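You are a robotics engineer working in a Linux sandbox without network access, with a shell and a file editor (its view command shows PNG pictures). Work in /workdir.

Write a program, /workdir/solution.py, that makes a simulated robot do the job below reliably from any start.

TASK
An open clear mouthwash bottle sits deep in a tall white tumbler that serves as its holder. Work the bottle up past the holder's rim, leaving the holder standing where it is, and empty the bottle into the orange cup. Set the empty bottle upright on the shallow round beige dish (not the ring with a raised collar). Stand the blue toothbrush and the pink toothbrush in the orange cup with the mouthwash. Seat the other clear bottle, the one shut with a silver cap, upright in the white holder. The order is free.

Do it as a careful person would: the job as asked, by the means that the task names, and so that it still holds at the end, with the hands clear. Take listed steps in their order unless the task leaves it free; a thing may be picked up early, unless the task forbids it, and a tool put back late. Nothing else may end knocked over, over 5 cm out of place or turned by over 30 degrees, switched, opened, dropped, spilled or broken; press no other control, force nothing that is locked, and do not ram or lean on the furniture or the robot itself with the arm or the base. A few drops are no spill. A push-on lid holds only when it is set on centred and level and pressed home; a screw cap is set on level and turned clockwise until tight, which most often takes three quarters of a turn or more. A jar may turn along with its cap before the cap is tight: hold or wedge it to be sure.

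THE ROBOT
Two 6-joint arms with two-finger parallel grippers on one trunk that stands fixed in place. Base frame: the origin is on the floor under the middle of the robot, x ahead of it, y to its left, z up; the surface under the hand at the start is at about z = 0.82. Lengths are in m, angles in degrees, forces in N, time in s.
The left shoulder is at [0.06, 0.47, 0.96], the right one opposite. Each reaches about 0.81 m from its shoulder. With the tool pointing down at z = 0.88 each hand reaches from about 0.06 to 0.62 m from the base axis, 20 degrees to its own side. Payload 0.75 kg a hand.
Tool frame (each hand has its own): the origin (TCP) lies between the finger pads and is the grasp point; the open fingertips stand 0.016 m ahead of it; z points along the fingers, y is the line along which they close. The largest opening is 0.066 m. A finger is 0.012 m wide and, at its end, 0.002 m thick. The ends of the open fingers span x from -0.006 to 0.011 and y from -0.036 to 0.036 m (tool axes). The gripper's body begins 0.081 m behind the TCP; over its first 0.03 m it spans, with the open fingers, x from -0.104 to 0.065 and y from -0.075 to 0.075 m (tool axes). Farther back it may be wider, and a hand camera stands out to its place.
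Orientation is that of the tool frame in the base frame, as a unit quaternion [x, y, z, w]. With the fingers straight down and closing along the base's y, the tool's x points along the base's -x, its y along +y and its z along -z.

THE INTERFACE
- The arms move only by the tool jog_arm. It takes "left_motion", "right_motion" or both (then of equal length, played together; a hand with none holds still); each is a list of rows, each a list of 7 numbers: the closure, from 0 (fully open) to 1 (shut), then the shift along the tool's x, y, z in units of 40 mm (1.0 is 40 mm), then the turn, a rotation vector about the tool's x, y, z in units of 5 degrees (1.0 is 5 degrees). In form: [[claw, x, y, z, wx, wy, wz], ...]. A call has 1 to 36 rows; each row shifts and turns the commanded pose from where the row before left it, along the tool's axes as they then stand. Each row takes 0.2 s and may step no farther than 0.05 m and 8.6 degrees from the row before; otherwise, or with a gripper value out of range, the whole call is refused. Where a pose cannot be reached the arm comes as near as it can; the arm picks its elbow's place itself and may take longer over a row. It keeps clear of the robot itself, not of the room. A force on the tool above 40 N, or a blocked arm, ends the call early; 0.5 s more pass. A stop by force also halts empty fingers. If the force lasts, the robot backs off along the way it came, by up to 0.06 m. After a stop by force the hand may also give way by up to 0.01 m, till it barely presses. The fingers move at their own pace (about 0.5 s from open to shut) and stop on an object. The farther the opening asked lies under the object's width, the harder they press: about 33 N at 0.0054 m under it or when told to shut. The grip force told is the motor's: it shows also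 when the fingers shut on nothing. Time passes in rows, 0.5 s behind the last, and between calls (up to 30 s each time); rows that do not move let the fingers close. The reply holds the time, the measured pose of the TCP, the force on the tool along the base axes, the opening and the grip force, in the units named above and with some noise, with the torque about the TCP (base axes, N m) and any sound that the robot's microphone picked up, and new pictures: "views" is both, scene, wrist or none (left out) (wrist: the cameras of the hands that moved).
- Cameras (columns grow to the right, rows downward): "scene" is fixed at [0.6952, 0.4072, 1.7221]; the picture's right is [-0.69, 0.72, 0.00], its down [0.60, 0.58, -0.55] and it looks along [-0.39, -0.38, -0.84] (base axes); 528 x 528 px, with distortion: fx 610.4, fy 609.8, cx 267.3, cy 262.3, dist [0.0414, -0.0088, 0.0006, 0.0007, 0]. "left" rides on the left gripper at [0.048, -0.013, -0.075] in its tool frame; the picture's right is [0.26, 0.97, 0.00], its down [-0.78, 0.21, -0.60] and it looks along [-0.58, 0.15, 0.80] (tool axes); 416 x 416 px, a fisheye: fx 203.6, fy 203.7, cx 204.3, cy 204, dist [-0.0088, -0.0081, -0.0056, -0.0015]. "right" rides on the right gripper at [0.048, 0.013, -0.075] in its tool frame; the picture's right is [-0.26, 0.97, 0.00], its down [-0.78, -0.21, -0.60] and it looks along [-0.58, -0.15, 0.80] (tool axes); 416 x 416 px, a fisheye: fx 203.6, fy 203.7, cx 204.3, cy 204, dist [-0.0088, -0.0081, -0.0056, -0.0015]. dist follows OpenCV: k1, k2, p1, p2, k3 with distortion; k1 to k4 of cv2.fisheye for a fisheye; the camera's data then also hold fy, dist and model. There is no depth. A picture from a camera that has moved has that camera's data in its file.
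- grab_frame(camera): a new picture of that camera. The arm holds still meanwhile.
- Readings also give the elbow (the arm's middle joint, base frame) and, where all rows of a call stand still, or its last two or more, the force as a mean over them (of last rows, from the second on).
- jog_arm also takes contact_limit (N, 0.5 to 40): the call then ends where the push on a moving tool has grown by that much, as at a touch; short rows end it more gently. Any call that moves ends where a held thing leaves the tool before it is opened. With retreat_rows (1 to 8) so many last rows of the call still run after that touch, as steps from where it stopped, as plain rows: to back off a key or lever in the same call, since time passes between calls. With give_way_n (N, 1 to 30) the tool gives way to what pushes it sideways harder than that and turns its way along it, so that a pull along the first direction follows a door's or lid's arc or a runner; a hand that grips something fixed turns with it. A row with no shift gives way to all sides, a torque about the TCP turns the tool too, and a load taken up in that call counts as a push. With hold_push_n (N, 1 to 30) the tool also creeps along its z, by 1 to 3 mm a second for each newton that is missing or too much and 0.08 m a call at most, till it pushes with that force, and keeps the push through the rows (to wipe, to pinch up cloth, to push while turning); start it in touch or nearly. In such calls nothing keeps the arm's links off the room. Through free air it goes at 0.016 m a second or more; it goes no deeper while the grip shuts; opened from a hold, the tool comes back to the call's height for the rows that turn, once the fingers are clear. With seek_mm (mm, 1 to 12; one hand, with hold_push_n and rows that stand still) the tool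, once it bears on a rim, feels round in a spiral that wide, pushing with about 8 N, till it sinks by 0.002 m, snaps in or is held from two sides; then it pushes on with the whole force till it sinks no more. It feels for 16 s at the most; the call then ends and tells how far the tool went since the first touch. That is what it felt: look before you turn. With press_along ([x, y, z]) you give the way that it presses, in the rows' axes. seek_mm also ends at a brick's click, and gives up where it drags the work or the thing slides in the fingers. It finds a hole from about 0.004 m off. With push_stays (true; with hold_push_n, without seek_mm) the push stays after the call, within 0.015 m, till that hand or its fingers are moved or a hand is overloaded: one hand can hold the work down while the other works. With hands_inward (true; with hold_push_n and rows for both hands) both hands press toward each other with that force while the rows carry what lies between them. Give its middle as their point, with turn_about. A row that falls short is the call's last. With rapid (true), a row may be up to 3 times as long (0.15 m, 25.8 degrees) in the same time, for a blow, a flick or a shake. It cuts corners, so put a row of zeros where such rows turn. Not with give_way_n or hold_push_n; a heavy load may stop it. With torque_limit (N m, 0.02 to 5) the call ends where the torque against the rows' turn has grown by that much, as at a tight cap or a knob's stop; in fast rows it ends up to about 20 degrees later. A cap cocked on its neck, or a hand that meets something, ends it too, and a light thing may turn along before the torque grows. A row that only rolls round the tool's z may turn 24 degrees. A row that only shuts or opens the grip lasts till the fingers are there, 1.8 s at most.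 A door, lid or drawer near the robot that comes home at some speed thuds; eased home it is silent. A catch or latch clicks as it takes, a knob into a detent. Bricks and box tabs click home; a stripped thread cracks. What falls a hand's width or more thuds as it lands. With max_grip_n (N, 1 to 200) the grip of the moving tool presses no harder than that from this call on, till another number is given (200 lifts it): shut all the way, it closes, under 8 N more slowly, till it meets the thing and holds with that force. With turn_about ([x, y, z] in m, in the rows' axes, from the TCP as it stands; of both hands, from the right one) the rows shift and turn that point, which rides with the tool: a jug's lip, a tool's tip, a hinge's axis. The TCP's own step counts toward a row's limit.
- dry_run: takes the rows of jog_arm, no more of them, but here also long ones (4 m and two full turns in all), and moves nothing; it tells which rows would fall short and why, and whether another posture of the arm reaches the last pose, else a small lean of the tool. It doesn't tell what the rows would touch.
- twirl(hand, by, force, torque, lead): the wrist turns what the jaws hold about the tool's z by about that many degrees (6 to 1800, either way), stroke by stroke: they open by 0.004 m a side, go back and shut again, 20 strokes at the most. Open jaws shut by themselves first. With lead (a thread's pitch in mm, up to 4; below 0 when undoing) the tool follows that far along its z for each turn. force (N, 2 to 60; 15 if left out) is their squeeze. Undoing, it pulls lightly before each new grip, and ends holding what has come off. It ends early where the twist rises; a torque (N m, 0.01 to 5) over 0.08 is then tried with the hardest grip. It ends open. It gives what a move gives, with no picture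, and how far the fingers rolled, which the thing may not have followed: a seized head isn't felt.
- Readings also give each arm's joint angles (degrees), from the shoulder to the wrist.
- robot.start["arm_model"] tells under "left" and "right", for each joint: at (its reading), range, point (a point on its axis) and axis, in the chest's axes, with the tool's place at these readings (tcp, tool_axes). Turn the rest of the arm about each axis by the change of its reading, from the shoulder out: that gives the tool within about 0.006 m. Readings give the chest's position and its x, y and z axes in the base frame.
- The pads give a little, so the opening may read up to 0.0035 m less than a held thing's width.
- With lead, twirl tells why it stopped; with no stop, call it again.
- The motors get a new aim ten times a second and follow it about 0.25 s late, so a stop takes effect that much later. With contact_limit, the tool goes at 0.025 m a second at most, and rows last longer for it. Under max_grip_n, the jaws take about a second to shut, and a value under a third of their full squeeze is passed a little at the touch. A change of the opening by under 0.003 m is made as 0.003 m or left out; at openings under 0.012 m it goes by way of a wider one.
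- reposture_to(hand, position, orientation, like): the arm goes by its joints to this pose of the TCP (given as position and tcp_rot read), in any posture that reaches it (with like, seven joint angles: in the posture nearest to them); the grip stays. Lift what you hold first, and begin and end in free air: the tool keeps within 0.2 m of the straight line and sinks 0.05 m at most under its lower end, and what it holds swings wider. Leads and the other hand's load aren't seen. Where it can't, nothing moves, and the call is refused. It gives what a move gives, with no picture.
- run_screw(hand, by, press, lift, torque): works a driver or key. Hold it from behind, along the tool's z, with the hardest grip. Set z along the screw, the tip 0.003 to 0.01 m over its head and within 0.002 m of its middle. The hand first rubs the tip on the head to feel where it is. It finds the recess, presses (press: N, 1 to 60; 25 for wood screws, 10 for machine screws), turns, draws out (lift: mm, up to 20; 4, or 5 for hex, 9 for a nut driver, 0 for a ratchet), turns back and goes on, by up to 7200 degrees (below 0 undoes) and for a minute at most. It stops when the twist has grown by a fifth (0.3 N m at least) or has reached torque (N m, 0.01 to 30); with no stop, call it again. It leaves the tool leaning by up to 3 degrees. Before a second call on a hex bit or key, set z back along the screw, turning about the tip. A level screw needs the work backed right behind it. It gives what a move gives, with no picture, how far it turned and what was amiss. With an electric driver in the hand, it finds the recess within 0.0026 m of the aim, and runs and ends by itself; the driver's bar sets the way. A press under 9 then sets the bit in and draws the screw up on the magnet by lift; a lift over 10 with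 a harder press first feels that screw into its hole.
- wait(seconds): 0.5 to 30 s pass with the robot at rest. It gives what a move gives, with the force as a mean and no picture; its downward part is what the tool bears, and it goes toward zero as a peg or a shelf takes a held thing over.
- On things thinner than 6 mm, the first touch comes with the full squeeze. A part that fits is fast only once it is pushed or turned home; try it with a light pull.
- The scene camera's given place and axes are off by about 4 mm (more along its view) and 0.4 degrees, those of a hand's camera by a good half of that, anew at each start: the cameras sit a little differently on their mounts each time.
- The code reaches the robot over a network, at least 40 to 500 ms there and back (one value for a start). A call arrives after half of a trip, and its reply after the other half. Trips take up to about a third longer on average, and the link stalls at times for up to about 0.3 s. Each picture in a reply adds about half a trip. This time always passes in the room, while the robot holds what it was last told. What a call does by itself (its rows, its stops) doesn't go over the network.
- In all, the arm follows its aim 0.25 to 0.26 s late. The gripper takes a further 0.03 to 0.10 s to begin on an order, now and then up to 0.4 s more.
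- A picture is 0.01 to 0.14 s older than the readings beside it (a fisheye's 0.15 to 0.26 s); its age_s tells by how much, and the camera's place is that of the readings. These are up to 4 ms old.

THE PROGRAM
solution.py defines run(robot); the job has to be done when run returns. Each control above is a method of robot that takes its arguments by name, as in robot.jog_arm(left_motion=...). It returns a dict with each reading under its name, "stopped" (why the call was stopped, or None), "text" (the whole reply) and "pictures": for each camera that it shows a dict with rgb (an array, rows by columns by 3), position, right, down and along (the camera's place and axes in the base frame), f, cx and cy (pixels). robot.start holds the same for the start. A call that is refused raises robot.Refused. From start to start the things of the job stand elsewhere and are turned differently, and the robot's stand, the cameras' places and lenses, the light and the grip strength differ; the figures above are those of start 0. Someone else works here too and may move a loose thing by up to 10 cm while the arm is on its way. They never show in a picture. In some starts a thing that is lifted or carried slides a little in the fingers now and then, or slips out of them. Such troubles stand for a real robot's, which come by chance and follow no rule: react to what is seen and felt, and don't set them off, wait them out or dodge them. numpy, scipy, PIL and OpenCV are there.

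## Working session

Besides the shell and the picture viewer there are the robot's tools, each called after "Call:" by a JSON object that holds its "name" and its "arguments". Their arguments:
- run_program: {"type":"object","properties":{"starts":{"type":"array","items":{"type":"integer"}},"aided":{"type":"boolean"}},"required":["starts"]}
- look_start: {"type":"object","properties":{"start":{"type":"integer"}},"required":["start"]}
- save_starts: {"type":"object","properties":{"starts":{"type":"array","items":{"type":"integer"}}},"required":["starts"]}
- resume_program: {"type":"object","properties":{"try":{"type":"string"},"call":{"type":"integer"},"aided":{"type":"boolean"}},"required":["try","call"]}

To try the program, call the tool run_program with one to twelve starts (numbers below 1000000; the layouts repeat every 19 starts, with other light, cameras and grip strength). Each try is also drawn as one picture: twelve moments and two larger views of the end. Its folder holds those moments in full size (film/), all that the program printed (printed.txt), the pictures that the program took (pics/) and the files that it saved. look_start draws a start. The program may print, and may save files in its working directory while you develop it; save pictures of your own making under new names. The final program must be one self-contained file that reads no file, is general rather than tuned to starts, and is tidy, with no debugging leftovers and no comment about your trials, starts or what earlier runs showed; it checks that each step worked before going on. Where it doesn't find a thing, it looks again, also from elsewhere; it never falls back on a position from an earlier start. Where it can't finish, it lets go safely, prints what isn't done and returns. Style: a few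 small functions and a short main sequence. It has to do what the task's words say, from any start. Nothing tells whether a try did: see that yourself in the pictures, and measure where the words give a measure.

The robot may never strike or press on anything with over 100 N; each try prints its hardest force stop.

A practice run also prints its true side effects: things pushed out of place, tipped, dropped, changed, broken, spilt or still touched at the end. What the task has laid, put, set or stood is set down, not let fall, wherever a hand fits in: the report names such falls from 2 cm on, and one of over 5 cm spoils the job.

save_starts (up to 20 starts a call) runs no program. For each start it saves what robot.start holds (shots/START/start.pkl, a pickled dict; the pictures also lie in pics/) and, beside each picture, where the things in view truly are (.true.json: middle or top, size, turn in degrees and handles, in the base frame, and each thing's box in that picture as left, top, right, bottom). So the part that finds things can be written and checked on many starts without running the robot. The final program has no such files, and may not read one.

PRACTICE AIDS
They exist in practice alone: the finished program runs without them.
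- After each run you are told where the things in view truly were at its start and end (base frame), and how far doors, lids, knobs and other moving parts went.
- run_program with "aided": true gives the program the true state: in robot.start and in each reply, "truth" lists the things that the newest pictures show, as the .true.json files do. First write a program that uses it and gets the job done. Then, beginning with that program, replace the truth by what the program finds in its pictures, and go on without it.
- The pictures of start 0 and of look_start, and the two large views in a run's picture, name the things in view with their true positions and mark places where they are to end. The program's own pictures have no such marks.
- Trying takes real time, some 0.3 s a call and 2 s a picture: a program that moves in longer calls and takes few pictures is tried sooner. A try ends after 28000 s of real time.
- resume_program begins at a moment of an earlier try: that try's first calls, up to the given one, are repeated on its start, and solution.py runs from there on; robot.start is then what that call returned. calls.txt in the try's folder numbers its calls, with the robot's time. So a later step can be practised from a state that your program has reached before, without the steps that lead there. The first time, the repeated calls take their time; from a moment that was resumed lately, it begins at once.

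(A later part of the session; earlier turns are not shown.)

```bash
cd /workdir && ls && wc -l src/*.py && cat src/a_kin.py src/c_arm.py
```

```text
__pycache__
ana1.py
build.sh
core.py
dev.py
fake.py
fitfinger.py
fitshape.py
geo.py
grip.py
kin.py
mont.py
p_tour.py
pics
plan0.py
pv.py
replay.py
runs
shots
show.py
smoke.py
solution.py
src
start0
t1.py
t2.py
t3.py
t4.py
t5.py
tl.py
truth.py
v
vis0.py
  118 src/a_kin.py
  282 src/b_see.py
  102 src/c_arm.py
  138 src/d_plan.py
  188 src/e_job.py
   44 src/z_dev.py
  872 total
"""Empty the mouthwash into the cup, stand the toothbrushes in it and swap the two bottles.

The arms' readings are some degrees off, so the robot first works out its joint offsets and
camera mounts from its own pictures. Everything after that is planned in the corrected frame,
and each thing is measured again from close by just before it is touched.
Lengths are in metres, angles in degrees.
"""
import itertools
from collections import namedtuple

import cv2
import numpy as np
from scipy.ndimage import map_coordinates
from scipy.spatial.transform import Rotation

TABLE = 0.82
WORK_AREA = (np.array([0.17, -0.52]), np.array([0.56, 0.44]))
BRUSH_AREA = (np.array([0.15, -0.2]), np.array([0.56, 0.52]))
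UP = np.array([0.0, 0.0, 1.0])


class Trouble(Exception):
    """A step did not go as it should."""


# ---------------------------------------------------------------- kinematics

SHOULDER = {"right": np.array([0.06, -0.47, 0.96]), "left": np.array([0.06, 0.47, 0.96])}
JOINT_SIGN = {"right": np.ones(6), "left": np.array([-1, 1, 1, -1, 1, -1])}
JOINT_LOW = np.array([-175, -104, 2, -175, -105, -175])
JOINT_HIGH = np.array([175, 70, 178, 175, 126, 175])
UPPER_ARM, FOREARM, HAND_LENGTH = np.array([0.06, 0.0, 0.3]), 0.3, 0.2


def turn_y(angle):
    c, s = np.cos(np.radians(angle)), np.sin(np.radians(angle))
    return np.array([[c, 0, s], [0, 1, 0], [-s, 0, c]])


def turn_z(angle):
    c, s = np.cos(np.radians(angle)), np.sin(np.radians(angle))
    return np.array([[c, -s, 0], [s, c, 0], [0, 0, 1]])


def facing(heading, pitch, roll=0):
    """Tool axes with the fingers toward a heading, pitched down from level and then rolled."""
    return turn_z(heading) @ turn_y(90 + pitch) @ turn_z(roll)


def heading_of(vector):
    return np.degrees(np.arctan2(vector[1], vector[0]))


def forward(side, q):
    """Position and axes of the tool at the joint angles q."""
    upper = turn_z(q[0]) @ turn_y(q[1])
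    fore = upper @ turn_y(q[2])
    axes = fore @ turn_z(q[3]) @ turn_y(q[4]) @ turn_z(q[5])
    return SHOULDER[side] + upper @ UPPER_ARM + FOREARM * fore[:, 2] + HAND_LENGTH * axes[:, 2], axes


def postures(side, position, axes):
    """The joint angles that reach a pose, with the wrist bent down and up; none if too far."""
    wrist = position - HAND_LENGTH * axes[:, 2] - SHOULDER[side]
    span, upper = np.linalg.norm(wrist), np.linalg.norm(UPPER_ARM)
    if not 0.05 < span < upper + FOREARM:
        return []
    crank = np.arctan2(UPPER_ARM[0], UPPER_ARM[2])
    at_shoulder = np.arccos((upper ** 2 + span ** 2 - FOREARM ** 2) / (2 * upper * span))
    at_elbow = np.arccos((upper ** 2 + FOREARM ** 2 - span ** 2) / (2 * upper * FOREARM))
    arm = [heading_of(wrist), np.degrees(np.arccos(wrist[2] / span) - at_shoulder - crank),
           np.degrees(np.pi - at_elbow + crank)]
    w = (turn_z(arm[0]) @ turn_y(arm[1] + arm[2])).T @ axes
    return [np.r_[arm, np.degrees([np.arctan2(s * w[1, 2], s * w[0, 2]), s * np.arccos(w[2, 2].clip(-1, 1)),
                                   np.arctan2(s * w[2, 1], -s * w[2, 0])])] for s in (1, -1)]


def joint_path(side, poses, q):
    """Joint angles along the poses, going on smoothly from q; None if that can't be done."""
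    path = []
    for pose in poses:
        options = [p for p in postures(side, *pose) if np.abs(p - q).max() < 30]
        if not options:
            return None
        q = options[0]
        path.append(q)


def joint_room(path):
    """Least distance of a path from the joints' ends and from the straight, singular wrist."""
    path = np.atleast_2d(path)
    return min((path - JOINT_LOW).min(), (JOINT_HIGH - path).min(), np.abs(path[:, 4]).min() - 8)


def eased(count):
    """Fractions of a move that starts and ends gently."""
    t = np.linspace(0, 1, int(np.ceil(max(count, 1))) + 1)[1:]
    return t - 0.1 * np.sin(2 * np.pi * t)


def straight(*corners, step=0.018):
    """Poses along straight lines through the corner poses, the first one left out."""
    poses = []
    for (p0, r0), (p1, r1) in zip(corners, corners[1:]):
        turn = Rotation.from_matrix(r0.T @ r1).as_rotvec()
        count = max(np.linalg.norm(p1 - p0) / step, np.degrees(np.linalg.norm(turn)) / 4)
        poses += [(p0 + t * (p1 - p0), r0 @ Rotation.from_rotvec(t * turn).as_matrix()) for t in eased(count)]
    return poses


def read_joints(reply, side):
    """The motors' angles, taken from the tool's pose, which is given more finely."""
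    coarse = np.delete(reply[side + "_joint angles"], 2) * JOINT_SIGN[side]
    axes = Rotation.from_quat(reply[side + "_tcp_rot"]).as_matrix()
    fine = joint_path(side, [(np.array(reply[side + "_position"]), axes)], coarse)
    return coarse if fine is None else coarse + (fine[0] - coarse).clip(-0.3, 0.3)



# ---------------------------------------------------------------- moving

FRICTION = np.array([0.08, 0.76, 0.36, 0.2, 0.24, 0.16])  # how far a moving joint trails its aim
SAG = np.array([0.0, 0.2, 0.33, 0.0, 0.05, 0.0])


class Arm:
    """One arm, steered by its true joint angles."""

    def __init__(self, robot, side, errors):
        self.robot, self.side, self.errors = robot, side, errors
        self.closure, self.lead, self.trim = 0.0, np.zeros(6), -SAG
        self.note(robot.start)
        self.aim, self.sent = self.joints, forward(side, self.read)

    def note(self, reply):
        self.reply, self.read = reply, read_joints(reply, self.side)

    @property
    def joints(self):
        return self.read + self.errors[self.side][6:]

    @property
    def pose(self):
        return forward(self.side, self.joints)

    @property
    def width(self):
        return self.reply[self.side + "_width"]

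    def order(self, q):
        """The joint angles to ask for so that the arm comes to q."""
        self.lead = np.clip(self.lead + 8 * (q - self.aim), -FRICTION, FRICTION)
        self.aim = q
        return q - self.errors[self.side][6:] + self.lead + self.trim

    def travel(self, q):
        """Go through free air to the joint angles q."""
        asked = self.order(q)
        position, axes = forward(self.side, asked)
        self.note(self.robot.reposture_to(
            hand=self.side, position=position.tolist(), orientation=Rotation.from_matrix(axes).as_quat().tolist(),
            like=np.insert(asked * JOINT_SIGN[self.side], 2, 0).tolist()))
        self.sent = position, axes

    def follow(self, path, views="none", **options):
        """Jog along a path of joint angles."""
        rows = []
        for q in path:
            (p0, r0), (p1, r1) = self.sent, forward(self.side, self.order(q))
            turn = Rotation.from_matrix(r0.T @ r1).as_rotvec()
            count = int(max(np.linalg.norm(p1 - p0) / 0.045, np.degrees(np.linalg.norm(turn)) / 8)) + 1
            for k in range(count):
                axes = r0 @ Rotation.from_rotvec(turn * k / count).as_matrix()
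                rows.append([self.closure, *(axes.T @ (p1 - p0) / count / 0.04), *(np.degrees(turn) / count / 5)])
            self.sent = p1, r1
        for chunk in np.array_split(np.array(rows), (len(rows) + 35) // 36):
            self.note(self.robot.jog_arm(**{self.side + "_motion": chunk.tolist()}, views=views, **options))
            if self.reply["stopped"] or any("out of reach" in key for key in self.reply):
                self.aim, self.sent = self.joints, forward(self.side, self.read)
                raise Trouble(f"the {self.side} arm was stopped: {self.reply['stopped']}")

    def settle(self):
        """Take out what is left between the aim and the readings."""
        for _ in range(4):
            miss = self.aim - self.joints
            if np.linalg.norm(forward(self.side, self.aim)[0] - self.pose[0]) < 0.0012:
                return
            self.trim = np.clip(self.trim + 0.8 * miss, -SAG - 1.5, -SAG + 1.5)
            self.follow([self.aim] * 2)

    def move(self, *corners, step=0.018, **options):
        """Go along straight lines through the corner poses."""
        path = joint_path(self.side, straight(forward(self.side, self.aim), *corners, step=step), self.aim)
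        if path is None or joint_room(path) < 0:
            raise Trouble(f"the {self.side} arm can't go that way")
        self.follow(path, **options)

    def shift(self, by, **options):
        position, axes = forward(self.side, self.aim)
        self.move((position + by, axes), **options)

    def grip(self, closure, **options):
        self.closure = closure
        self.follow([self.aim] * 2, **options)

    def look(self):
        self.follow([self.aim], views="wrist")
        return View(self.reply, self.side, self.errors)


def viewpoint(side, target, distance, pitch, swing=0, roll=0):
    """Joint angles that show the target above the fingers; swing turns the hand off the arm's plane."""
    for pitch in range(pitch, 30, -5):
        axes = facing(heading_of(target - SHOULDER[side]) + swing, pitch, roll)
        position = target - axes @ (MOUNT[side][0] + distance * np.array([-0.2, 0, 0.98]))
        for q in postures(side, position, axes):
            if joint_room(q) > 4:
                return q
    raise Trouble(f"the {side} hand can't look there")
```

```bash
cd /workdir && cat src/b_see.py
```

```text
# ---------------------------------------------------------------- seeing

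# Round things: their parts as (colour channel, profile of radius and height above the foot).
# A profile of one point is a thin ring.
BLUER, REDDER, DARKER, BRIGHT_RING, FINGER = range(5)
SHAPES = {
    "cup": [(REDDER, [(0.0314, 0.0), (0.0395, 0.090)])],
    "holder": [(BLUER, [(0.028, 0.025), (0.0362, 0.098)]), (BRIGHT_RING, [(0.0346, 0.0975)])],
    "dish": [(BLUER, [(0.044, 0.0), (0.050, 0.017)]), (BRIGHT_RING, [(0.048, 0.0155)])],
    "bottle": [(BLUER, [(0.0236, 0.0), (0.0236, 0.105), (0.016, 0.123)]), (BRIGHT_RING, [(0.0115, 0.122)])],
    "capped": [(DARKER, [(0.0136, 0.110), (0.0136, 0.126)])],
}
# Corners of an open finger's outline near its tip, and the hand cameras' mounts (tool frame).
FINGER_OUTLINE = np.array([[0.0146, 0.0447, -0.010], [0.0095, 0.033, 0.016],
                           [-0.0007, 0.033, 0.016], [-0.0125, 0.036, -0.020]])
MOUNT = {side: (np.array([0.0478, 0.0127 * s, -0.075]), turn_z(14.83 * s) @ turn_y(-36.67) @ turn_z(90))
         for side, s in (("right", 1), ("left", -1))}
# Likely size of a camera's errors: shift (m), turn (rad) and its arm's joint offsets (degrees).
ERROR_SIZE = {"scene": np.r_[[0.005] * 3, [0.006] * 3],
              "right": np.r_[[0.002] * 3, [0.003] * 3, 1.5, 1.5, 1.5, 3, 3, 3]}
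ERROR_SIZE["left"] = ERROR_SIZE["right"]

Edges = namedtuple("Edges", "points pixels normals")
Sighting = namedtuple("Sighting", "view name foot support edges")


class View:
    """One picture, where it was taken from, and its colours as they differ from the wood."""

    def __init__(self, reply, camera, errors):
        self.camera, self.errors, self.picture = camera, errors, reply["pictures"][camera]
        self.joints = None if camera == "scene" else read_joints(reply, camera)
        self.rgb = cv2.GaussianBlur(self.picture["rgb"].astype(np.float32), (0, 0), 0.6)
        red, green, blue = cv2.split(self.rgb)
        spots = self.project(table_grid(*WORK_AREA, 0.008))
        wood = np.array([sample(plane, spots) for plane in (red, green, blue)])
        wood = wood[:, (wood[0] > 70) & (wood[0] > wood[2])]
        self.wood = np.median(wood / wood[0], axis=1) if wood.size else np.array([1, 0.88, 0.7])
        light = cv2.GaussianBlur(red, (0, 0), 8) + 30
        dark = -self.rgb.mean(axis=2) / light / 4
        ring = 1.5 * (blue - cv2.GaussianBlur(blue, (0, 0), 1.5)) / (cv2.GaussianBlur(blue, (0, 0), 6) + 30)
        planes = [(blue - self.wood[2] * red) / light, (self.wood[1] * red - green) / light, dark, ring]
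        self.channels = [np.where(blind_parts(self.rgb), np.nan, plane) for plane in planes] + [dark]

    def mount(self, errors):
        """The camera's place and axes on its hand, or in the room for the scene camera."""
        if self.joints is None:
            eye = np.array(self.picture["position"])
            axes = np.column_stack([self.picture[key] for key in ("right", "down", "along")])
        else:
            eye, axes = MOUNT[self.camera]
        return eye + errors[:3], Rotation.from_rotvec(errors[3:6]).as_matrix() @ axes

    def pose(self, errors=None):
        """The camera's place and axes in the room."""
        errors = self.errors[self.camera] if errors is None else errors
        eye, axes = self.mount(errors)
        if self.joints is None:
            return eye, axes
        position, tool = forward(self.camera, self.joints + errors[6:])
        return position + tool @ eye, tool @ axes

    def project(self, points, pose=None):
        eye, axes = pose or self.pose()
        x, y, z = np.moveaxis((points - eye) @ axes, -1, 0)
        k = self.picture["dist"]
        if self.picture["model"] == "fisheye":
            radius = np.hypot(x, y) + 1e-12
            angle = np.minimum(np.arctan2(radius, z), 1.45)
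            scale = angle * np.polyval([*k[::-1], 1], angle ** 2) / radius
            x, y = x * scale, y * scale
        else:
            x, y = x / np.maximum(z, 1e-3), y / np.maximum(z, 1e-3)
            square = np.minimum(x * x + y * y, 2)
            scale = np.polyval([k[4], k[1], k[0], 1], square)
            x, y = (x * scale + 2 * k[2] * x * y + k[3] * (square + 2 * x * x),
                    y * scale + 2 * k[3] * x * y + k[2] * (square + 2 * y * y))
        return np.stack([self.picture["cx"] + self.picture["f"] * x, self.picture["cy"] + self.picture["fy"] * y], -1)


def blind_parts(rgb):
    """The black that reaches in from the picture's edge: its corners, the fingers, the arms."""
    black = np.pad(rgb.max(axis=2) < 35, 1, constant_values=True).astype(np.uint8)
    labels = cv2.connectedComponents(black)[1]
    return cv2.dilate((labels == labels[0, 0]).astype(np.uint8), np.ones((5, 5)))[1:-1, 1:-1] > 0


def sample(plane, pixels):
    return map_coordinates(plane, [pixels[..., 1], pixels[..., 0]], order=1, cval=np.nan)


def table_grid(low, high, step, height=TABLE):
    x, y = np.meshgrid(np.arange(low[0], high[0], step), np.arange(low[1], high[1], step), indexing="ij")
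    return np.stack([x, y, np.full_like(x, height)], -1)


def unit(vectors):
    return vectors / np.linalg.norm(vectors, axis=-1, keepdims=True)


def part_outline(profile, eye):
    """Outline of a convex round part seen from eye: radius, height, angle and outward normal."""
    if len(profile) == 1:
        return np.array([(*profile[0], a, 1, 0) for a in np.linspace(0, 2 * np.pi, 36, endpoint=False)])
    corners = np.array([(0, profile[0][1]), *profile, (0, profile[-1][1])])
    sides = np.diff(corners, axis=0)
    normals = unit(sides[:, ::-1] * [1, -1])
    distance = np.hypot(eye[0], eye[1]) + 1e-9
    lean = normals[:, 1] * eye[2] - (normals * corners[:-1]).sum(axis=1)
    rows = []
    for k in range(1, len(sides)):
        angles = np.linspace(0, 2 * np.pi, int(16 + 700 * corners[k, 0]), endpoint=False)
        below, above = (normals[j, 0] * distance * np.cos(angles) + lean[j] for j in (k - 1, k))
        rim = below * above < 0
        normal = unit(np.outer(np.abs(above[rim]), normals[k - 1]) + np.outer(np.abs(below[rim]), normals[k]))
        rows += [(*corners[k], a, *n) for a, n in zip(angles[rim], normal)]
        if abs(lean[k]) < normals[k, 0] * distance:
            angle = np.arccos(-lean[k] / (normals[k, 0] * distance))
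            shown = np.linalg.norm(np.cross(unit(eye), UP)) * np.linalg.norm(sides[k])
            count = int(np.ceil(shown / 0.006))
            rows += [(*(corners[k] + (i + 0.5) / count * sides[k]), a, *normals[k])
                     for i in range(count) for a in (angle, -angle)]
    return np.array(rows)


def outline(name, eye):
    """Points (from the foot), outward normals and channels of a thing's outline seen from eye."""
    parts = [(channel, part_outline(profile, eye)) for channel, profile in SHAPES[name]]
    radius, height, angle, out, up = np.vstack([rows for _, rows in parts]).T
    angle = angle + np.arctan2(eye[1], eye[0])
    cos, sin = np.cos(angle), np.sin(angle)
    return (np.column_stack([radius * cos, radius * sin, height]), np.column_stack([out * cos, out * sin, up]),
            np.concatenate([np.full(len(rows), channel) for channel, rows in parts]))


def contrast(view, channels, inside, outside):
    """How much each outline point stands out as it should; points lie along the first axis."""
    result = np.zeros(inside.shape[:-1])
    for channel in set(channels):
        mine, plane = channels == channel, view.channels[channel]
        a, b = inside[mine], outside[mine]
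        if channel == BRIGHT_RING:
            result[mine] = np.max([sample(plane, a + t * (b - a)) for t in (0.25, 0.5, 0.75)], axis=0)
        else:
            result[mine] = sample(plane, a) - sample(plane, b)
    return np.nan_to_num(result)


def match(view, name, feet):
    """How well the picture shows the thing at each foot position of a grid."""
    pose = view.pose()
    scores = np.zeros(feet.shape[:2])
    for i, j in itertools.product(range(0, feet.shape[0], 14), range(0, feet.shape[1], 14)):
        block = feet[i:i + 14, j:j + 14]
        points, normals, channels = outline(name, pose[0] - block.mean(axis=(0, 1)))
        inside, outside = (view.project((points + gap * normals)[::2, None, None] + block, pose)
                           for gap in (-0.003, 0.003))
        scores[i:i + 14, j:j + 14] = np.tanh(contrast(view, channels[::2], inside, outside) / 0.07).mean(axis=0)
    return scores


def trace(view, points, tangents, channels, pose, reach):
    """The strongest edge within reach pixels of each outline point, and which are clear ones."""
    pixels = view.project(points, pose)
    along = unit(view.project(points + 1e-4 * tangents, pose) - pixels)
    normals = along[:, ::-1] * [-1, 1]
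    steps = np.arange(-reach, reach + 0.1, 0.25)
    line = pixels[:, None] + steps[:, None] * normals[:, None]
    strength = np.mean([contrast(view, channels, line + (k * along - normals)[:, None],
                                 line + (k * along + normals)[:, None]) for k in (-1, 0, 1)], axis=0)
    best, peak = strength.argmax(axis=1), strength.max(axis=1)
    weight = (strength - 0.7 * peak[:, None]).clip(0) * (np.abs(steps - steps[best, None]) < 1.6) + 1e-12
    shift = (weight * steps).sum(axis=1) / weight.sum(axis=1)
    clear = (peak > 0.02) & (best > 0) & (best < len(steps) - 1)
    return Edges(points[clear], (pixels + shift[:, None] * normals)[clear], normals[clear])


def misfit(view, edges, pose, foot=0):
    """Distance in pixels from each traced edge to its outline point."""
    return ((view.project(edges.points + foot, pose) - edges.pixels) * edges.normals).sum(axis=1)


def robust_fit(misses, x, likely, doubt, rounds=8):
    """The x that makes most misses (pixels) small while it stays near the likely one."""
    for _ in range(rounds):
        miss = misses(x)
        if not miss.size:
            break
        slopes = np.column_stack([misses(x + step) - miss for step in 1e-3 * np.diag(doubt)]) * 1e3
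        weighted = slopes.T / (1 + (miss / max(0.6, 1.5 * np.median(np.abs(miss)))) ** 2)
        x = x - np.linalg.solve(weighted @ slopes + np.eye(len(x)), weighted @ miss + (x - likely) / doubt) * doubt
    return x


def measure(view, name, foot, height_doubt=0.003):
    """Fit the thing's outline to the picture, starting from a foot within a few millimetres."""
    pose, first = view.pose(), foot
    pixel = np.linalg.norm(foot + 0.05 * UP - pose[0]) / view.picture["f"]
    for reach in (0.005, 0.003, 0.002):
        points, normals, channels = outline(name, pose[0] - foot)
        tangents = unit(np.cross(points + foot - pose[0], normals))
        edges = trace(view, points + foot, -tangents, channels, pose, max(round(reach / pixel), 2))
        edges = edges._replace(points=edges.points - foot)
        foot = robust_fit(lambda f: misfit(view, edges, pose, f), foot, first, [0.02, 0.02, height_doubt])
    good = np.abs(misfit(view, edges, pose, foot)) < 0.9
    return Sighting(view, name, foot, good.sum() / len(points), Edges(*(column[good] for column in edges)))


def search(views, name, low, high, height=TABLE, taken=()):
    """The foot position within a rectangle, and off the taken places, that the views agree on."""
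    feet = table_grid(low, high, 0.004, height)
    scores = np.mean([match(view, name, feet) for view in views], axis=0)
    for place in taken:
        scores[np.linalg.norm((feet - place)[..., :2], axis=-1) < 0.05] = -1
    return feet[np.unravel_index(scores.argmax(), scores.shape)]


def finger_edges(view):
    """The outline of the open fingers in a hand camera's picture (points in the tool frame)."""
    rows = [(a + t * (b - a), s * (b - a)) for s in (1, -1)
            for a, b, count in zip(FINGER_OUTLINE[:-1] * [1, s, 1], FINGER_OUTLINE[1:] * [1, s, 1], (8, 3, 8))
            for t in np.linspace(0, 1, count + 2)[1:-1]]
    points, tangents = (np.array(column) for column in zip(*rows))
    errors = np.zeros(6)
    for reach in (10, 5, 2):
        edges = trace(view, points, unit(tangents), np.full(len(points), FINGER), view.mount(errors), reach)
        errors = robust_fit(lambda e: misfit(view, edges, view.mount(e)), errors, 0, 3 * ERROR_SIZE["right"][:6])
    return edges


def fit_errors(sightings, fingers, errors):
    """Put right the cameras' and joints' errors so that all sightings and finger outlines agree."""
    names = sorted({s.name for s in sightings})
    places = [np.median([s.foot[:2] for s in sightings if s.name == name], axis=0) for name in names]
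    cuts = np.cumsum([len(size) for size in ERROR_SIZE.values()])

    def misses(x):
        *parts, xy = np.split(x, cuts)
        trial = dict(zip(ERROR_SIZE, parts))
        feet = {name: np.r_[place, TABLE] for name, place in zip(names, xy.reshape(-1, 2))}
        poses = {view: view.pose(trial[view.camera]) for view in {s.view for s in sightings}}
        return np.concatenate([misfit(s.view, s.edges, poses[s.view], feet[s.name]) for s in sightings]
                              + [3 * misfit(view, edges, view.mount(trial[view.camera])) for view, edges in fingers])

    doubt = np.concatenate([*ERROR_SIZE.values(), np.ones(2 * len(names))]) / 3
    x = robust_fit(misses, np.concatenate([*errors.values(), *places]), np.r_[np.zeros(cuts[-1]), np.ravel(places)],
                   doubt, rounds=15)
    errors.update(zip(ERROR_SIZE, np.split(x, cuts)))
    return {name: np.r_[place, TABLE] for name, place in zip(names, x[cuts[-1]:].reshape(-1, 2))}


def calibrate(views, errors):
    """Work out the errors, first by the cup, which each view finds alone, then by all round things."""
    fingers = [(view, finger_edges(view)) for view in views if view.camera != "scene"]
    sightings = [measure(view, "cup", search([view], "cup", *WORK_AREA), 0.02) for view in views]
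    fit_errors([s for s in sightings if s.support > 0.55], fingers, errors)
    feet = {name: search(views, name, *WORK_AREA) for name in ("cup", "holder", "dish")}
    for _ in range(2):
        sightings = [measure(view, name, foot) for view in views for name, foot in feet.items()]
        sightings = [s for s in sightings if s.support > 0.55]
        feet = fit_errors(sightings, fingers, errors)
    return sightings


def find_brush(view, colour, height=TABLE + 0.005):
    """The end of a lying toothbrush's handle and its direction toward the head; None if unseen."""
    grid = table_grid(*BRUSH_AREA, 0.001, height)
    pixels = view.project(grid)
    red, green, blue = (np.log(np.nan_to_num(sample(plane, pixels)) + 12) for plane in cv2.split(view.rgb / view.wood))
    tint = blue - (red + green) / 2 - 0.25 if colour == "blue" else np.minimum(red, blue) - green
    tint = cv2.GaussianBlur(tint, (0, 0), 1)
    count, labels, stats, _ = cv2.connectedComponentsWithStats((tint > 0.12).astype(np.uint8))
    for label in sorted(range(1, count), key=lambda k: -stats[k, cv2.CC_STAT_AREA])[:12]:
        points, weights = grid[labels == label], tint[labels == label] - 0.1
        middle = np.average(points, axis=0, weights=weights)
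        spreads, directions = np.linalg.eigh((points - middle).T * weights @ (points - middle) / weights.sum())
        along = (points - middle) @ directions[:, 2]
        if 0.125 < np.ptp(along) < 0.175 and spreads[1] < 0.0045 ** 2:
            way = np.sign(along.max() + along.min())  # the thick handle outweighs the thin neck
            return middle + way * (way * along).min() * directions[:, 2], way * directions[:, 2]
    return None
```

```bash
cd /workdir && cat src/d_plan.py src/e_job.py src/z_dev.py
```

```text
# ---------------------------------------------------------------- planning

def box(*spans):
    """Points that fill a box."""
    return np.array(list(itertools.product(*(np.linspace(a, b, int((b - a) / 0.022) + 2) for a, b in spans))))


# The gripper's rail, its two camera housings, the wrist and the open fingers (tool frame).
HAND = np.vstack([box((-0.035, 0.035), (-0.075, 0.075), (-0.105, -0.081)),
                  box((-0.104, -0.05), (-0.024, 0.024), (-0.125, -0.081)),
                  box((0.04, 0.065), (-0.03, 0.03), (-0.1, -0.075)),
                  box((-0.03, 0.03), (-0.03, 0.03), (-0.23, -0.12)),
                  box((-0.025, 0.025), (-0.07, 0.07), (-0.08, -0.06))])
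FINGERS = np.array([[0.005, s * y, z] for s in (1, -1) for y, z in ((0.036, 0.016), (0.047, -0.01), (0.06, -0.035))])
PINCH = np.array([0.004, 0.0, 0.009])  # where the fingertips hold a small thing
BULK = {"cup": (0.04, 0.09), "holder": (0.037, 0.098), "dish": (0.05, 0.017),  # radius and height
        "bottle": (0.024, 0.138), "capped": (0.024, 0.126)}

# The open bottle as it is held from the side for pouring (tool frame).
SIDE_PITCH, SIDE_GRIP_HEIGHT = 10, 0.078
BOTTLE_AXIS = facing(0, SIDE_PITCH).T @ UP
MOUTH = (BULK["bottle"][1] - SIDE_GRIP_HEIGHT) * BOTTLE_AXIS
HELD_BOTTLE = np.array([MOUTH + facing(0, SIDE_PITCH).T @ turn_z(angle) @ [radius, 0, -depth]
                        for depth, radius in ((0, 0.013), *((d, 0.024) for d in np.linspace(0.033, 0.138, 5)))
                        for angle in range(0, 360, 45)])


def posed(point, axes, held=PINCH):
    """The tool's pose that brings a point of the tool frame to a point in the room."""
    return point - axes @ held, axes


def raised(pose, height):
    return pose[0] + height * UP, pose[1]


def crowding(poses, points, feet):
    """How near points that ride on the tool come to the things and the clutter; infinite if too near."""
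    cloud = np.concatenate([position + points @ axes.T for position, axes in poses])
    gaps = [cloud[:, 2] - TABLE - np.where(cloud[:, 0] > 0.5, 0.045, 0.005)]
    for name, foot in feet.items():
        radius, height = BULK[name]
        beside = np.linalg.norm((cloud - foot)[:, :2], axis=1) - radius
        gaps.append(np.hypot(beside.clip(0), (cloud[:, 2] - foot[2] - height).clip(0)))
    gaps = np.min(gaps, axis=1)
    return np.exp(-gaps / 0.015).sum() if gaps.min() > 0.005 else np.inf


def strain(path):
    """How long a joint path is and how near it comes to the joints' ends; infinite if too near."""
    if path is None or joint_room(path) < 3:
        return np.inf
    steps = np.abs(np.diff(path, axis=0))
    return np.exp(-joint_room(path) / 7) + steps.sum() / 4000 + (steps.max() / 25) ** 2


def cheapest(options, what):
    """What follows the cost in the option that costs least."""
    cost, *best = min(options, key=lambda option: option[0], default=(np.inf,))
    if cost == np.inf:
        raise Trouble(f"there is no room to {what}")
    return best


def ways(side, corners, points, feet):
    """Cost and joint path of each posture in which the arm can go through the corner poses."""
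    poses = [corners[0]] + straight(*corners, step=0.03)
    paths = [joint_path(side, poses, q) for q in postures(side, *corners[0])]
    return [(strain(path) + crowding(poses, points, feet), path) for path in paths if path is not None]


def side_grasp(foot, heading):
    """Poses to take the standing bottle from the side: high behind it, behind it, round it, lifted."""
    axes = facing(heading, SIDE_PITCH)
    grasp = foot + SIDE_GRIP_HEIGHT * UP, axes
    behind = grasp[0] - 0.06 * axes[:, 2], axes
    return raised(behind, 0.165), behind, grasp, raised(grasp, 0.15)


def pouring(cup, heading, way):
    """Poses that tip the bottle over the cup by rolling the hand, slowly while it flows."""
    poses = []
    for roll in np.r_[0:60:4, 60:161:2]:
        axes = facing(heading, np.interp(roll, [0, 70], [SIDE_PITCH, 27]), way * roll)
        lean = axes @ BOTTLE_AXIS
        tilt = np.degrees(np.arccos(lean[2].clip(-1, 1)))
        height = np.interp(tilt, [0, 30, 55, 90, 135], [0.19, 0.135, 0.075, 0.04, 0.035])
        back = np.interp(tilt, [55, 90, 135], [0.02, 0.015, 0.003]) / max(np.linalg.norm(lean[:2]), 0.3)
        poses.append(posed(cup + (BULK["cup"][1] + height) * UP - back * lean * [1, 1, 0], axes, MOUTH))
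    return poses


def pour_options(feet):
    """The ways to pour that crowd the other things least, as that cost, heading and sense of roll."""
    options = []
    for swing, way in itertools.product(range(-60, 61, 12), (1, -1)):
        heading = heading_of(feet["cup"] - SHOULDER["right"]) + swing
        poses = pouring(feet["cup"], heading, way)[::3]
        options.append((sum(crowding(poses, points, feet) for points in (HAND, FINGERS, HELD_BOTTLE)), heading, way))
    return sorted(options)[:14]


def pours_from(q, cup, options):
    """These ways to pour, with the strain of getting there from the joint angles q added."""
    for cost, heading, way in options:
        poses = pouring(cup, heading, way)
        yield cost + strain(joint_path("right", straight(forward("right", q), poses[0]) + poses[::2], q)), heading, way


def best_side_grasp(foot, feet):
    """Heading and first joint angles of the side grasp that also leaves a good way to pour."""
    pours = pour_options(feet)
    grasps = [(cost, heading, path) for heading in heading_of(foot - SHOULDER["right"]) + np.arange(-60, 61, 10)
              for cost, path in ways("right", side_grasp(foot, heading), np.vstack([HAND, FINGERS]), feet)]
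    return cheapest([(cost + min(pours_from(path[-1], feet["cup"], pours))[0], heading, path[0])
                     for cost, heading, path in grasps if cost < np.inf], "take the bottle from the side and pour")


BRUSH_PITCH, BRUSH_GRIP = 65, 0.088  # how the hand leans over a brush; grip's distance from its end
BRUSH_AXIS = facing(0, BRUSH_PITCH).T @ [-1, 0, 0]
BRUSH_END = np.array([0.005, 0.0, 0.011]) - BRUSH_GRIP * BRUSH_AXIS


def brush_insertion(cup, heading, aside):
    """Poses to stand the held brush in the cup, head up: high over it, at its rim and on its floor."""
    axes = facing(heading, 47, 180)
    return [posed(cup + turn_z(heading) @ [back, aside, height], axes, BRUSH_END)
            for back, height in ((-0.005, 0.165), (-0.005, 0.1), (-0.018, 0.011))]


def best_insertion(feet, aside):
    """Heading and first joint angles of the roomiest way to bring a brush into the cup."""
    headings = heading_of(feet["cup"] - SHOULDER["left"]) + np.arange(-70, 71, 10)
    return cheapest([(cost, heading, path[0]) for heading in headings
                     for cost, path in ways("left", brush_insertion(feet["cup"], heading, aside), HAND, feet)],
                    "bring a brush into the cup")


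# ---------------------------------------------------------------- the job

PARKED = np.array([0.0, -15, 95, 0, 75, 0])
# Looks over the table, as (x and y looked at, distance, pitch, swing, roll).
SURVEY = {"right": [((0.34, -0.33), 0.42, 75, 0, -15), ((0.37, -0.2), 0.42, 75, 15, -10),
                    ((0.37, -0.06), 0.40, 75, 0, -45), ((0.37, -0.08), 0.33, 70, -35, 0)],
          "left": [((0.35, 0.22), 0.38, 80, 0, 0), ((0.37, 0.02), 0.38, 75, 0, 45)]}
SLANTED = {"right": [((0.37, -0.04), 0.32, 55, 20, 40), ((0.36, 0.0), 0.34, 45, -10, -40)],
           "left": [((0.37, 0.0), 0.32, 55, -20, -40), ((0.37, 0.02), 0.32, 65, 35, 0)]}
GRIP_HEIGHT = {"bottle": 0.132, "capped": 0.119}
FLOOR = {"dish": 0.007, "holder": 0.005}


class Bench:
    """The robot, its errors, and where the things on the table were last seen."""

    def __init__(self, robot):
        self.robot, self.feet = robot, {}
        self.errors = {camera: np.zeros(len(size)) for camera, size in ERROR_SIZE.items()}
        self.right, self.left = Arm(robot, "right", self.errors), Arm(robot, "left", self.errors)

    def scene(self):
        return View(self.robot.grab_frame(camera="scene"), "scene", self.errors)


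def tour(arm, looks):
    views = []
    for place, *how in looks:
        arm.travel(viewpoint(arm.side, np.r_[place, TABLE + 0.04], *how))
        views.append(arm.look())
    return views


def sight(view, name, near, within=0.015):
    """The thing as this view shows it near a place."""
    return measure(view, name, search([view], name, near[:2] - within, near[:2] + within, near[2]))


def get_ready(bench):
    bench.left.travel(PARKED)
    bench.right.travel(PARKED)
    views = [bench.scene()]
    for arm in (bench.left, bench.right):
        views += tour(arm, SURVEY[arm.side] + SLANTED[arm.side])
        arm.travel(PARKED)
    calibrate(views, bench.errors)
    for arm in (bench.left, bench.right):
        arm.aim = arm.aim + bench.errors[arm.side][6:]
    for name in ("cup", "holder", "dish", "capped"):
        bench.feet[name] = search(views, name, *WORK_AREA)


def over(point, pitch):
    return posed(point, facing(heading_of(point - SHOULDER["right"]), pitch))


def carry(bench, name, seen_by, target):
    arm = bench.right
    floor = FLOOR.get(seen_by, 0) * UP
    grip = bench.feet[seen_by] + floor + GRIP_HEIGHT[name] * UP
    goal = bench.feet[target] + (FLOOR[target] + GRIP_HEIGHT[name]) * UP
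    pitch = next(p for p in (75, 70, 65, 60, 55, 50) if all(
        any(joint_room(q) > 10 and q[2] > 35 for q in postures("right", *over(point + h * UP, p))[:1])
        for point in (grip, goal) for h in (0, 0.145)))
    arm.travel(postures("right", *over(grip + 0.12 * UP, pitch))[0])
    for height in (0.12, 0.05):
        arm.move(over(grip + height * UP, pitch))
        arm.settle()
        bench.feet[seen_by] = sight(arm.look(), seen_by, bench.feet[seen_by]).foot
        grip = bench.feet[seen_by] + floor + GRIP_HEIGHT[name] * UP
    arm.move(over(grip + 0.025 * UP, pitch), over(grip, pitch), step=0.01)
    arm.settle()
    arm.look()
    arm.grip(1)
    arm.look()
    arm.move(over(grip + 0.03 * UP, pitch), step=0.006)
    arm.look()
    arm.move(over(grip + 0.14 * UP, pitch), step=0.012)
    arm.look()
    arm.move(over(goal + 0.14 * UP, pitch), step=0.015)
    for height in (0.14, 0.11) if target == "holder" else (0.14, 0.04):
        arm.move(over(goal + height * UP, pitch), step=0.012)
        arm.settle()
        found = sight(arm.look(), target, bench.feet[target])
        if found.support > 0.45:
            bench.feet[target] = found.foot
        goal = bench.feet[target] + (FLOOR[target] + GRIP_HEIGHT[name]) * UP
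    arm.move(over(goal + 0.015 * UP, pitch), step=0.01)
    arm.settle()
    arm.move(over(goal - 0.002 * UP, pitch), step=0.004)
    arm.look()
    arm.grip(0)
    arm.move(over(goal + 0.05 * UP, pitch), step=0.01)
    arm.look()
    arm.move(over(goal + 0.13 * UP, pitch))
    arm.look()
    bench.feet[name] = bench.feet[target] + FLOOR[target] * UP


def pour(bench):
    arm, feet = bench.right, {name: bench.feet[name] for name in ("cup", "holder", "capped")}
    bench.left.travel(postures("left", np.array([0.36, 0.38, 1.08]), facing(-90, 55))[0])
    feet["cup"] = sight(bench.left.look(), "cup", feet["cup"]).foot
    foot = bench.feet["bottle"]
    heading, q = best_side_grasp(foot, feet)
    high, behind, grasp, lifted = side_grasp(foot, heading)
    arm.travel(q)
    arm.look()
    arm.move(behind)
    arm.settle()
    arm.look()
    arm.move(grasp, step=0.01)
    arm.settle()
    arm.look()
    arm.grip(1)
    arm.look()
    arm.move(lifted, step=0.012)
    heading, way = cheapest(pours_from(arm.aim, feet["cup"], pour_options(feet)), "pour")
    poses = pouring(feet["cup"], heading, way)
    arm.move(poses[0], step=0.015)
    arm.settle()
    path = joint_path("right", poses, arm.aim)
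    for part in np.split(path, [16, 22, 28, 34, 42, 52]):
        arm.follow(part, views="both")
        bench.left.look()
    for _ in range(2):
        bench.robot.wait(seconds=2)
        arm.follow([arm.aim], views="both")
        bench.left.look()
    arm.follow(path[::-2])
    arm.move(lifted, raised(grasp, 0.02))
    arm.settle()
    arm.move(raised(grasp, -0.001), step=0.005)
    arm.look()
    arm.grip(0)
    arm.move(behind, step=0.01)
    arm.look()
    arm.move(high)
    arm.travel(PARKED)


def stand_brush(bench, colour, aside):
    arm = bench.left
    end, along = find_brush(tour(arm, SURVEY["left"][:1])[0], colour)
    pose = posed(end, facing(heading_of(-along), BRUSH_PITCH), BRUSH_END)
    arm.travel(postures("left", *raised(pose, 0.09))[0])
    arm.settle()
    end, along = find_brush(arm.look(), colour)
    pose = posed(end, facing(heading_of(-along), BRUSH_PITCH), BRUSH_END)
    arm.closure = 0.5
    arm.move(raised(pose, 0.015))
    arm.settle()
    arm.move(raised(pose, -0.001), step=0.005)
    arm.look()
    arm.grip(1)
    arm.move(raised(pose, 0.03), step=0.008)
    arm.look()
    arm.move(raised(pose, 0.22))
    feet = {name: bench.feet[name] for name in ("cup", "holder", "capped")}
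    heading, q = best_insertion(feet, aside)
    arm.travel(q)
    arm.settle()
    feet["cup"] = sight(arm.look(), "cup", feet["cup"]).foot
    high, rim, low = brush_insertion(feet["cup"], heading, aside)
    arm.move(rim)
    arm.settle()
    arm.look()
    arm.move(low, step=0.01)
    arm.follow([arm.aim], views="both")
    arm.grip(0.65)
    arm.follow([arm.aim], views="both")
    arm.shift(-0.05 * low[1][:, 2], step=0.01)
    arm.closure = 0
    arm.shift(0.13 * UP)
    arm.look()


def run(robot):
    bench = Bench(robot)
    get_ready(bench)
    carry(bench, "bottle", "holder", "dish")
    carry(bench, "capped", "capped", "holder")
    pour(bench)
    stand_brush(bench, "blue", 0.012)
    stand_brush(bench, "pink", -0.012)
    bench.left.travel(PARKED)


import pickle, traceback
np.set_printoptions(precision=2, suppress=True, linewidth=200)


class Logged:
    def __init__(self, robot):
        self._r, self.start, self.Refused, self.log = robot, robot.start, robot.Refused, []

    def __getattr__(self, name):
        def call(**k):
            try:
                r = getattr(self._r, name)(**k)
            except self._r.Refused as e:
                self.log.append((name, k, str(e)))
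                raise
            self.log.append((name, k, r))
            return r
        return call


_run = run
W = [None]
def _n(): return len(W[0].log)
def _wrap(name, show):
    f = globals()[name]
    def g(*a, **k):
        r = f(*a, **k); print(_n(), show(a, r)); return r
    globals()[name] = g
_wrap('sight', lambda a, r: f'{a[0].camera[0]} {a[1]} {((r.foot - a[2]) * 1000).round(1)} s{r.support:.2f}')
_grip = Arm.grip
def _g(self, c, **k):
    _grip(self, c, **k); print(_n(), 'grip', c, self.width, self.reply[self.side + '_grip_force'], ((self.pose[0] - forward(self.side, self.aim)[0]) * 1000).round(1))
Arm.grip = _g


def run(robot):
    w = W[0] = Logged(robot)
    try:
        _run(w)
    except Exception:
        print(traceback.format_exc()[-900:])
    pickle.dump((robot.start, w.log), open('log.pkl', 'wb'))
```

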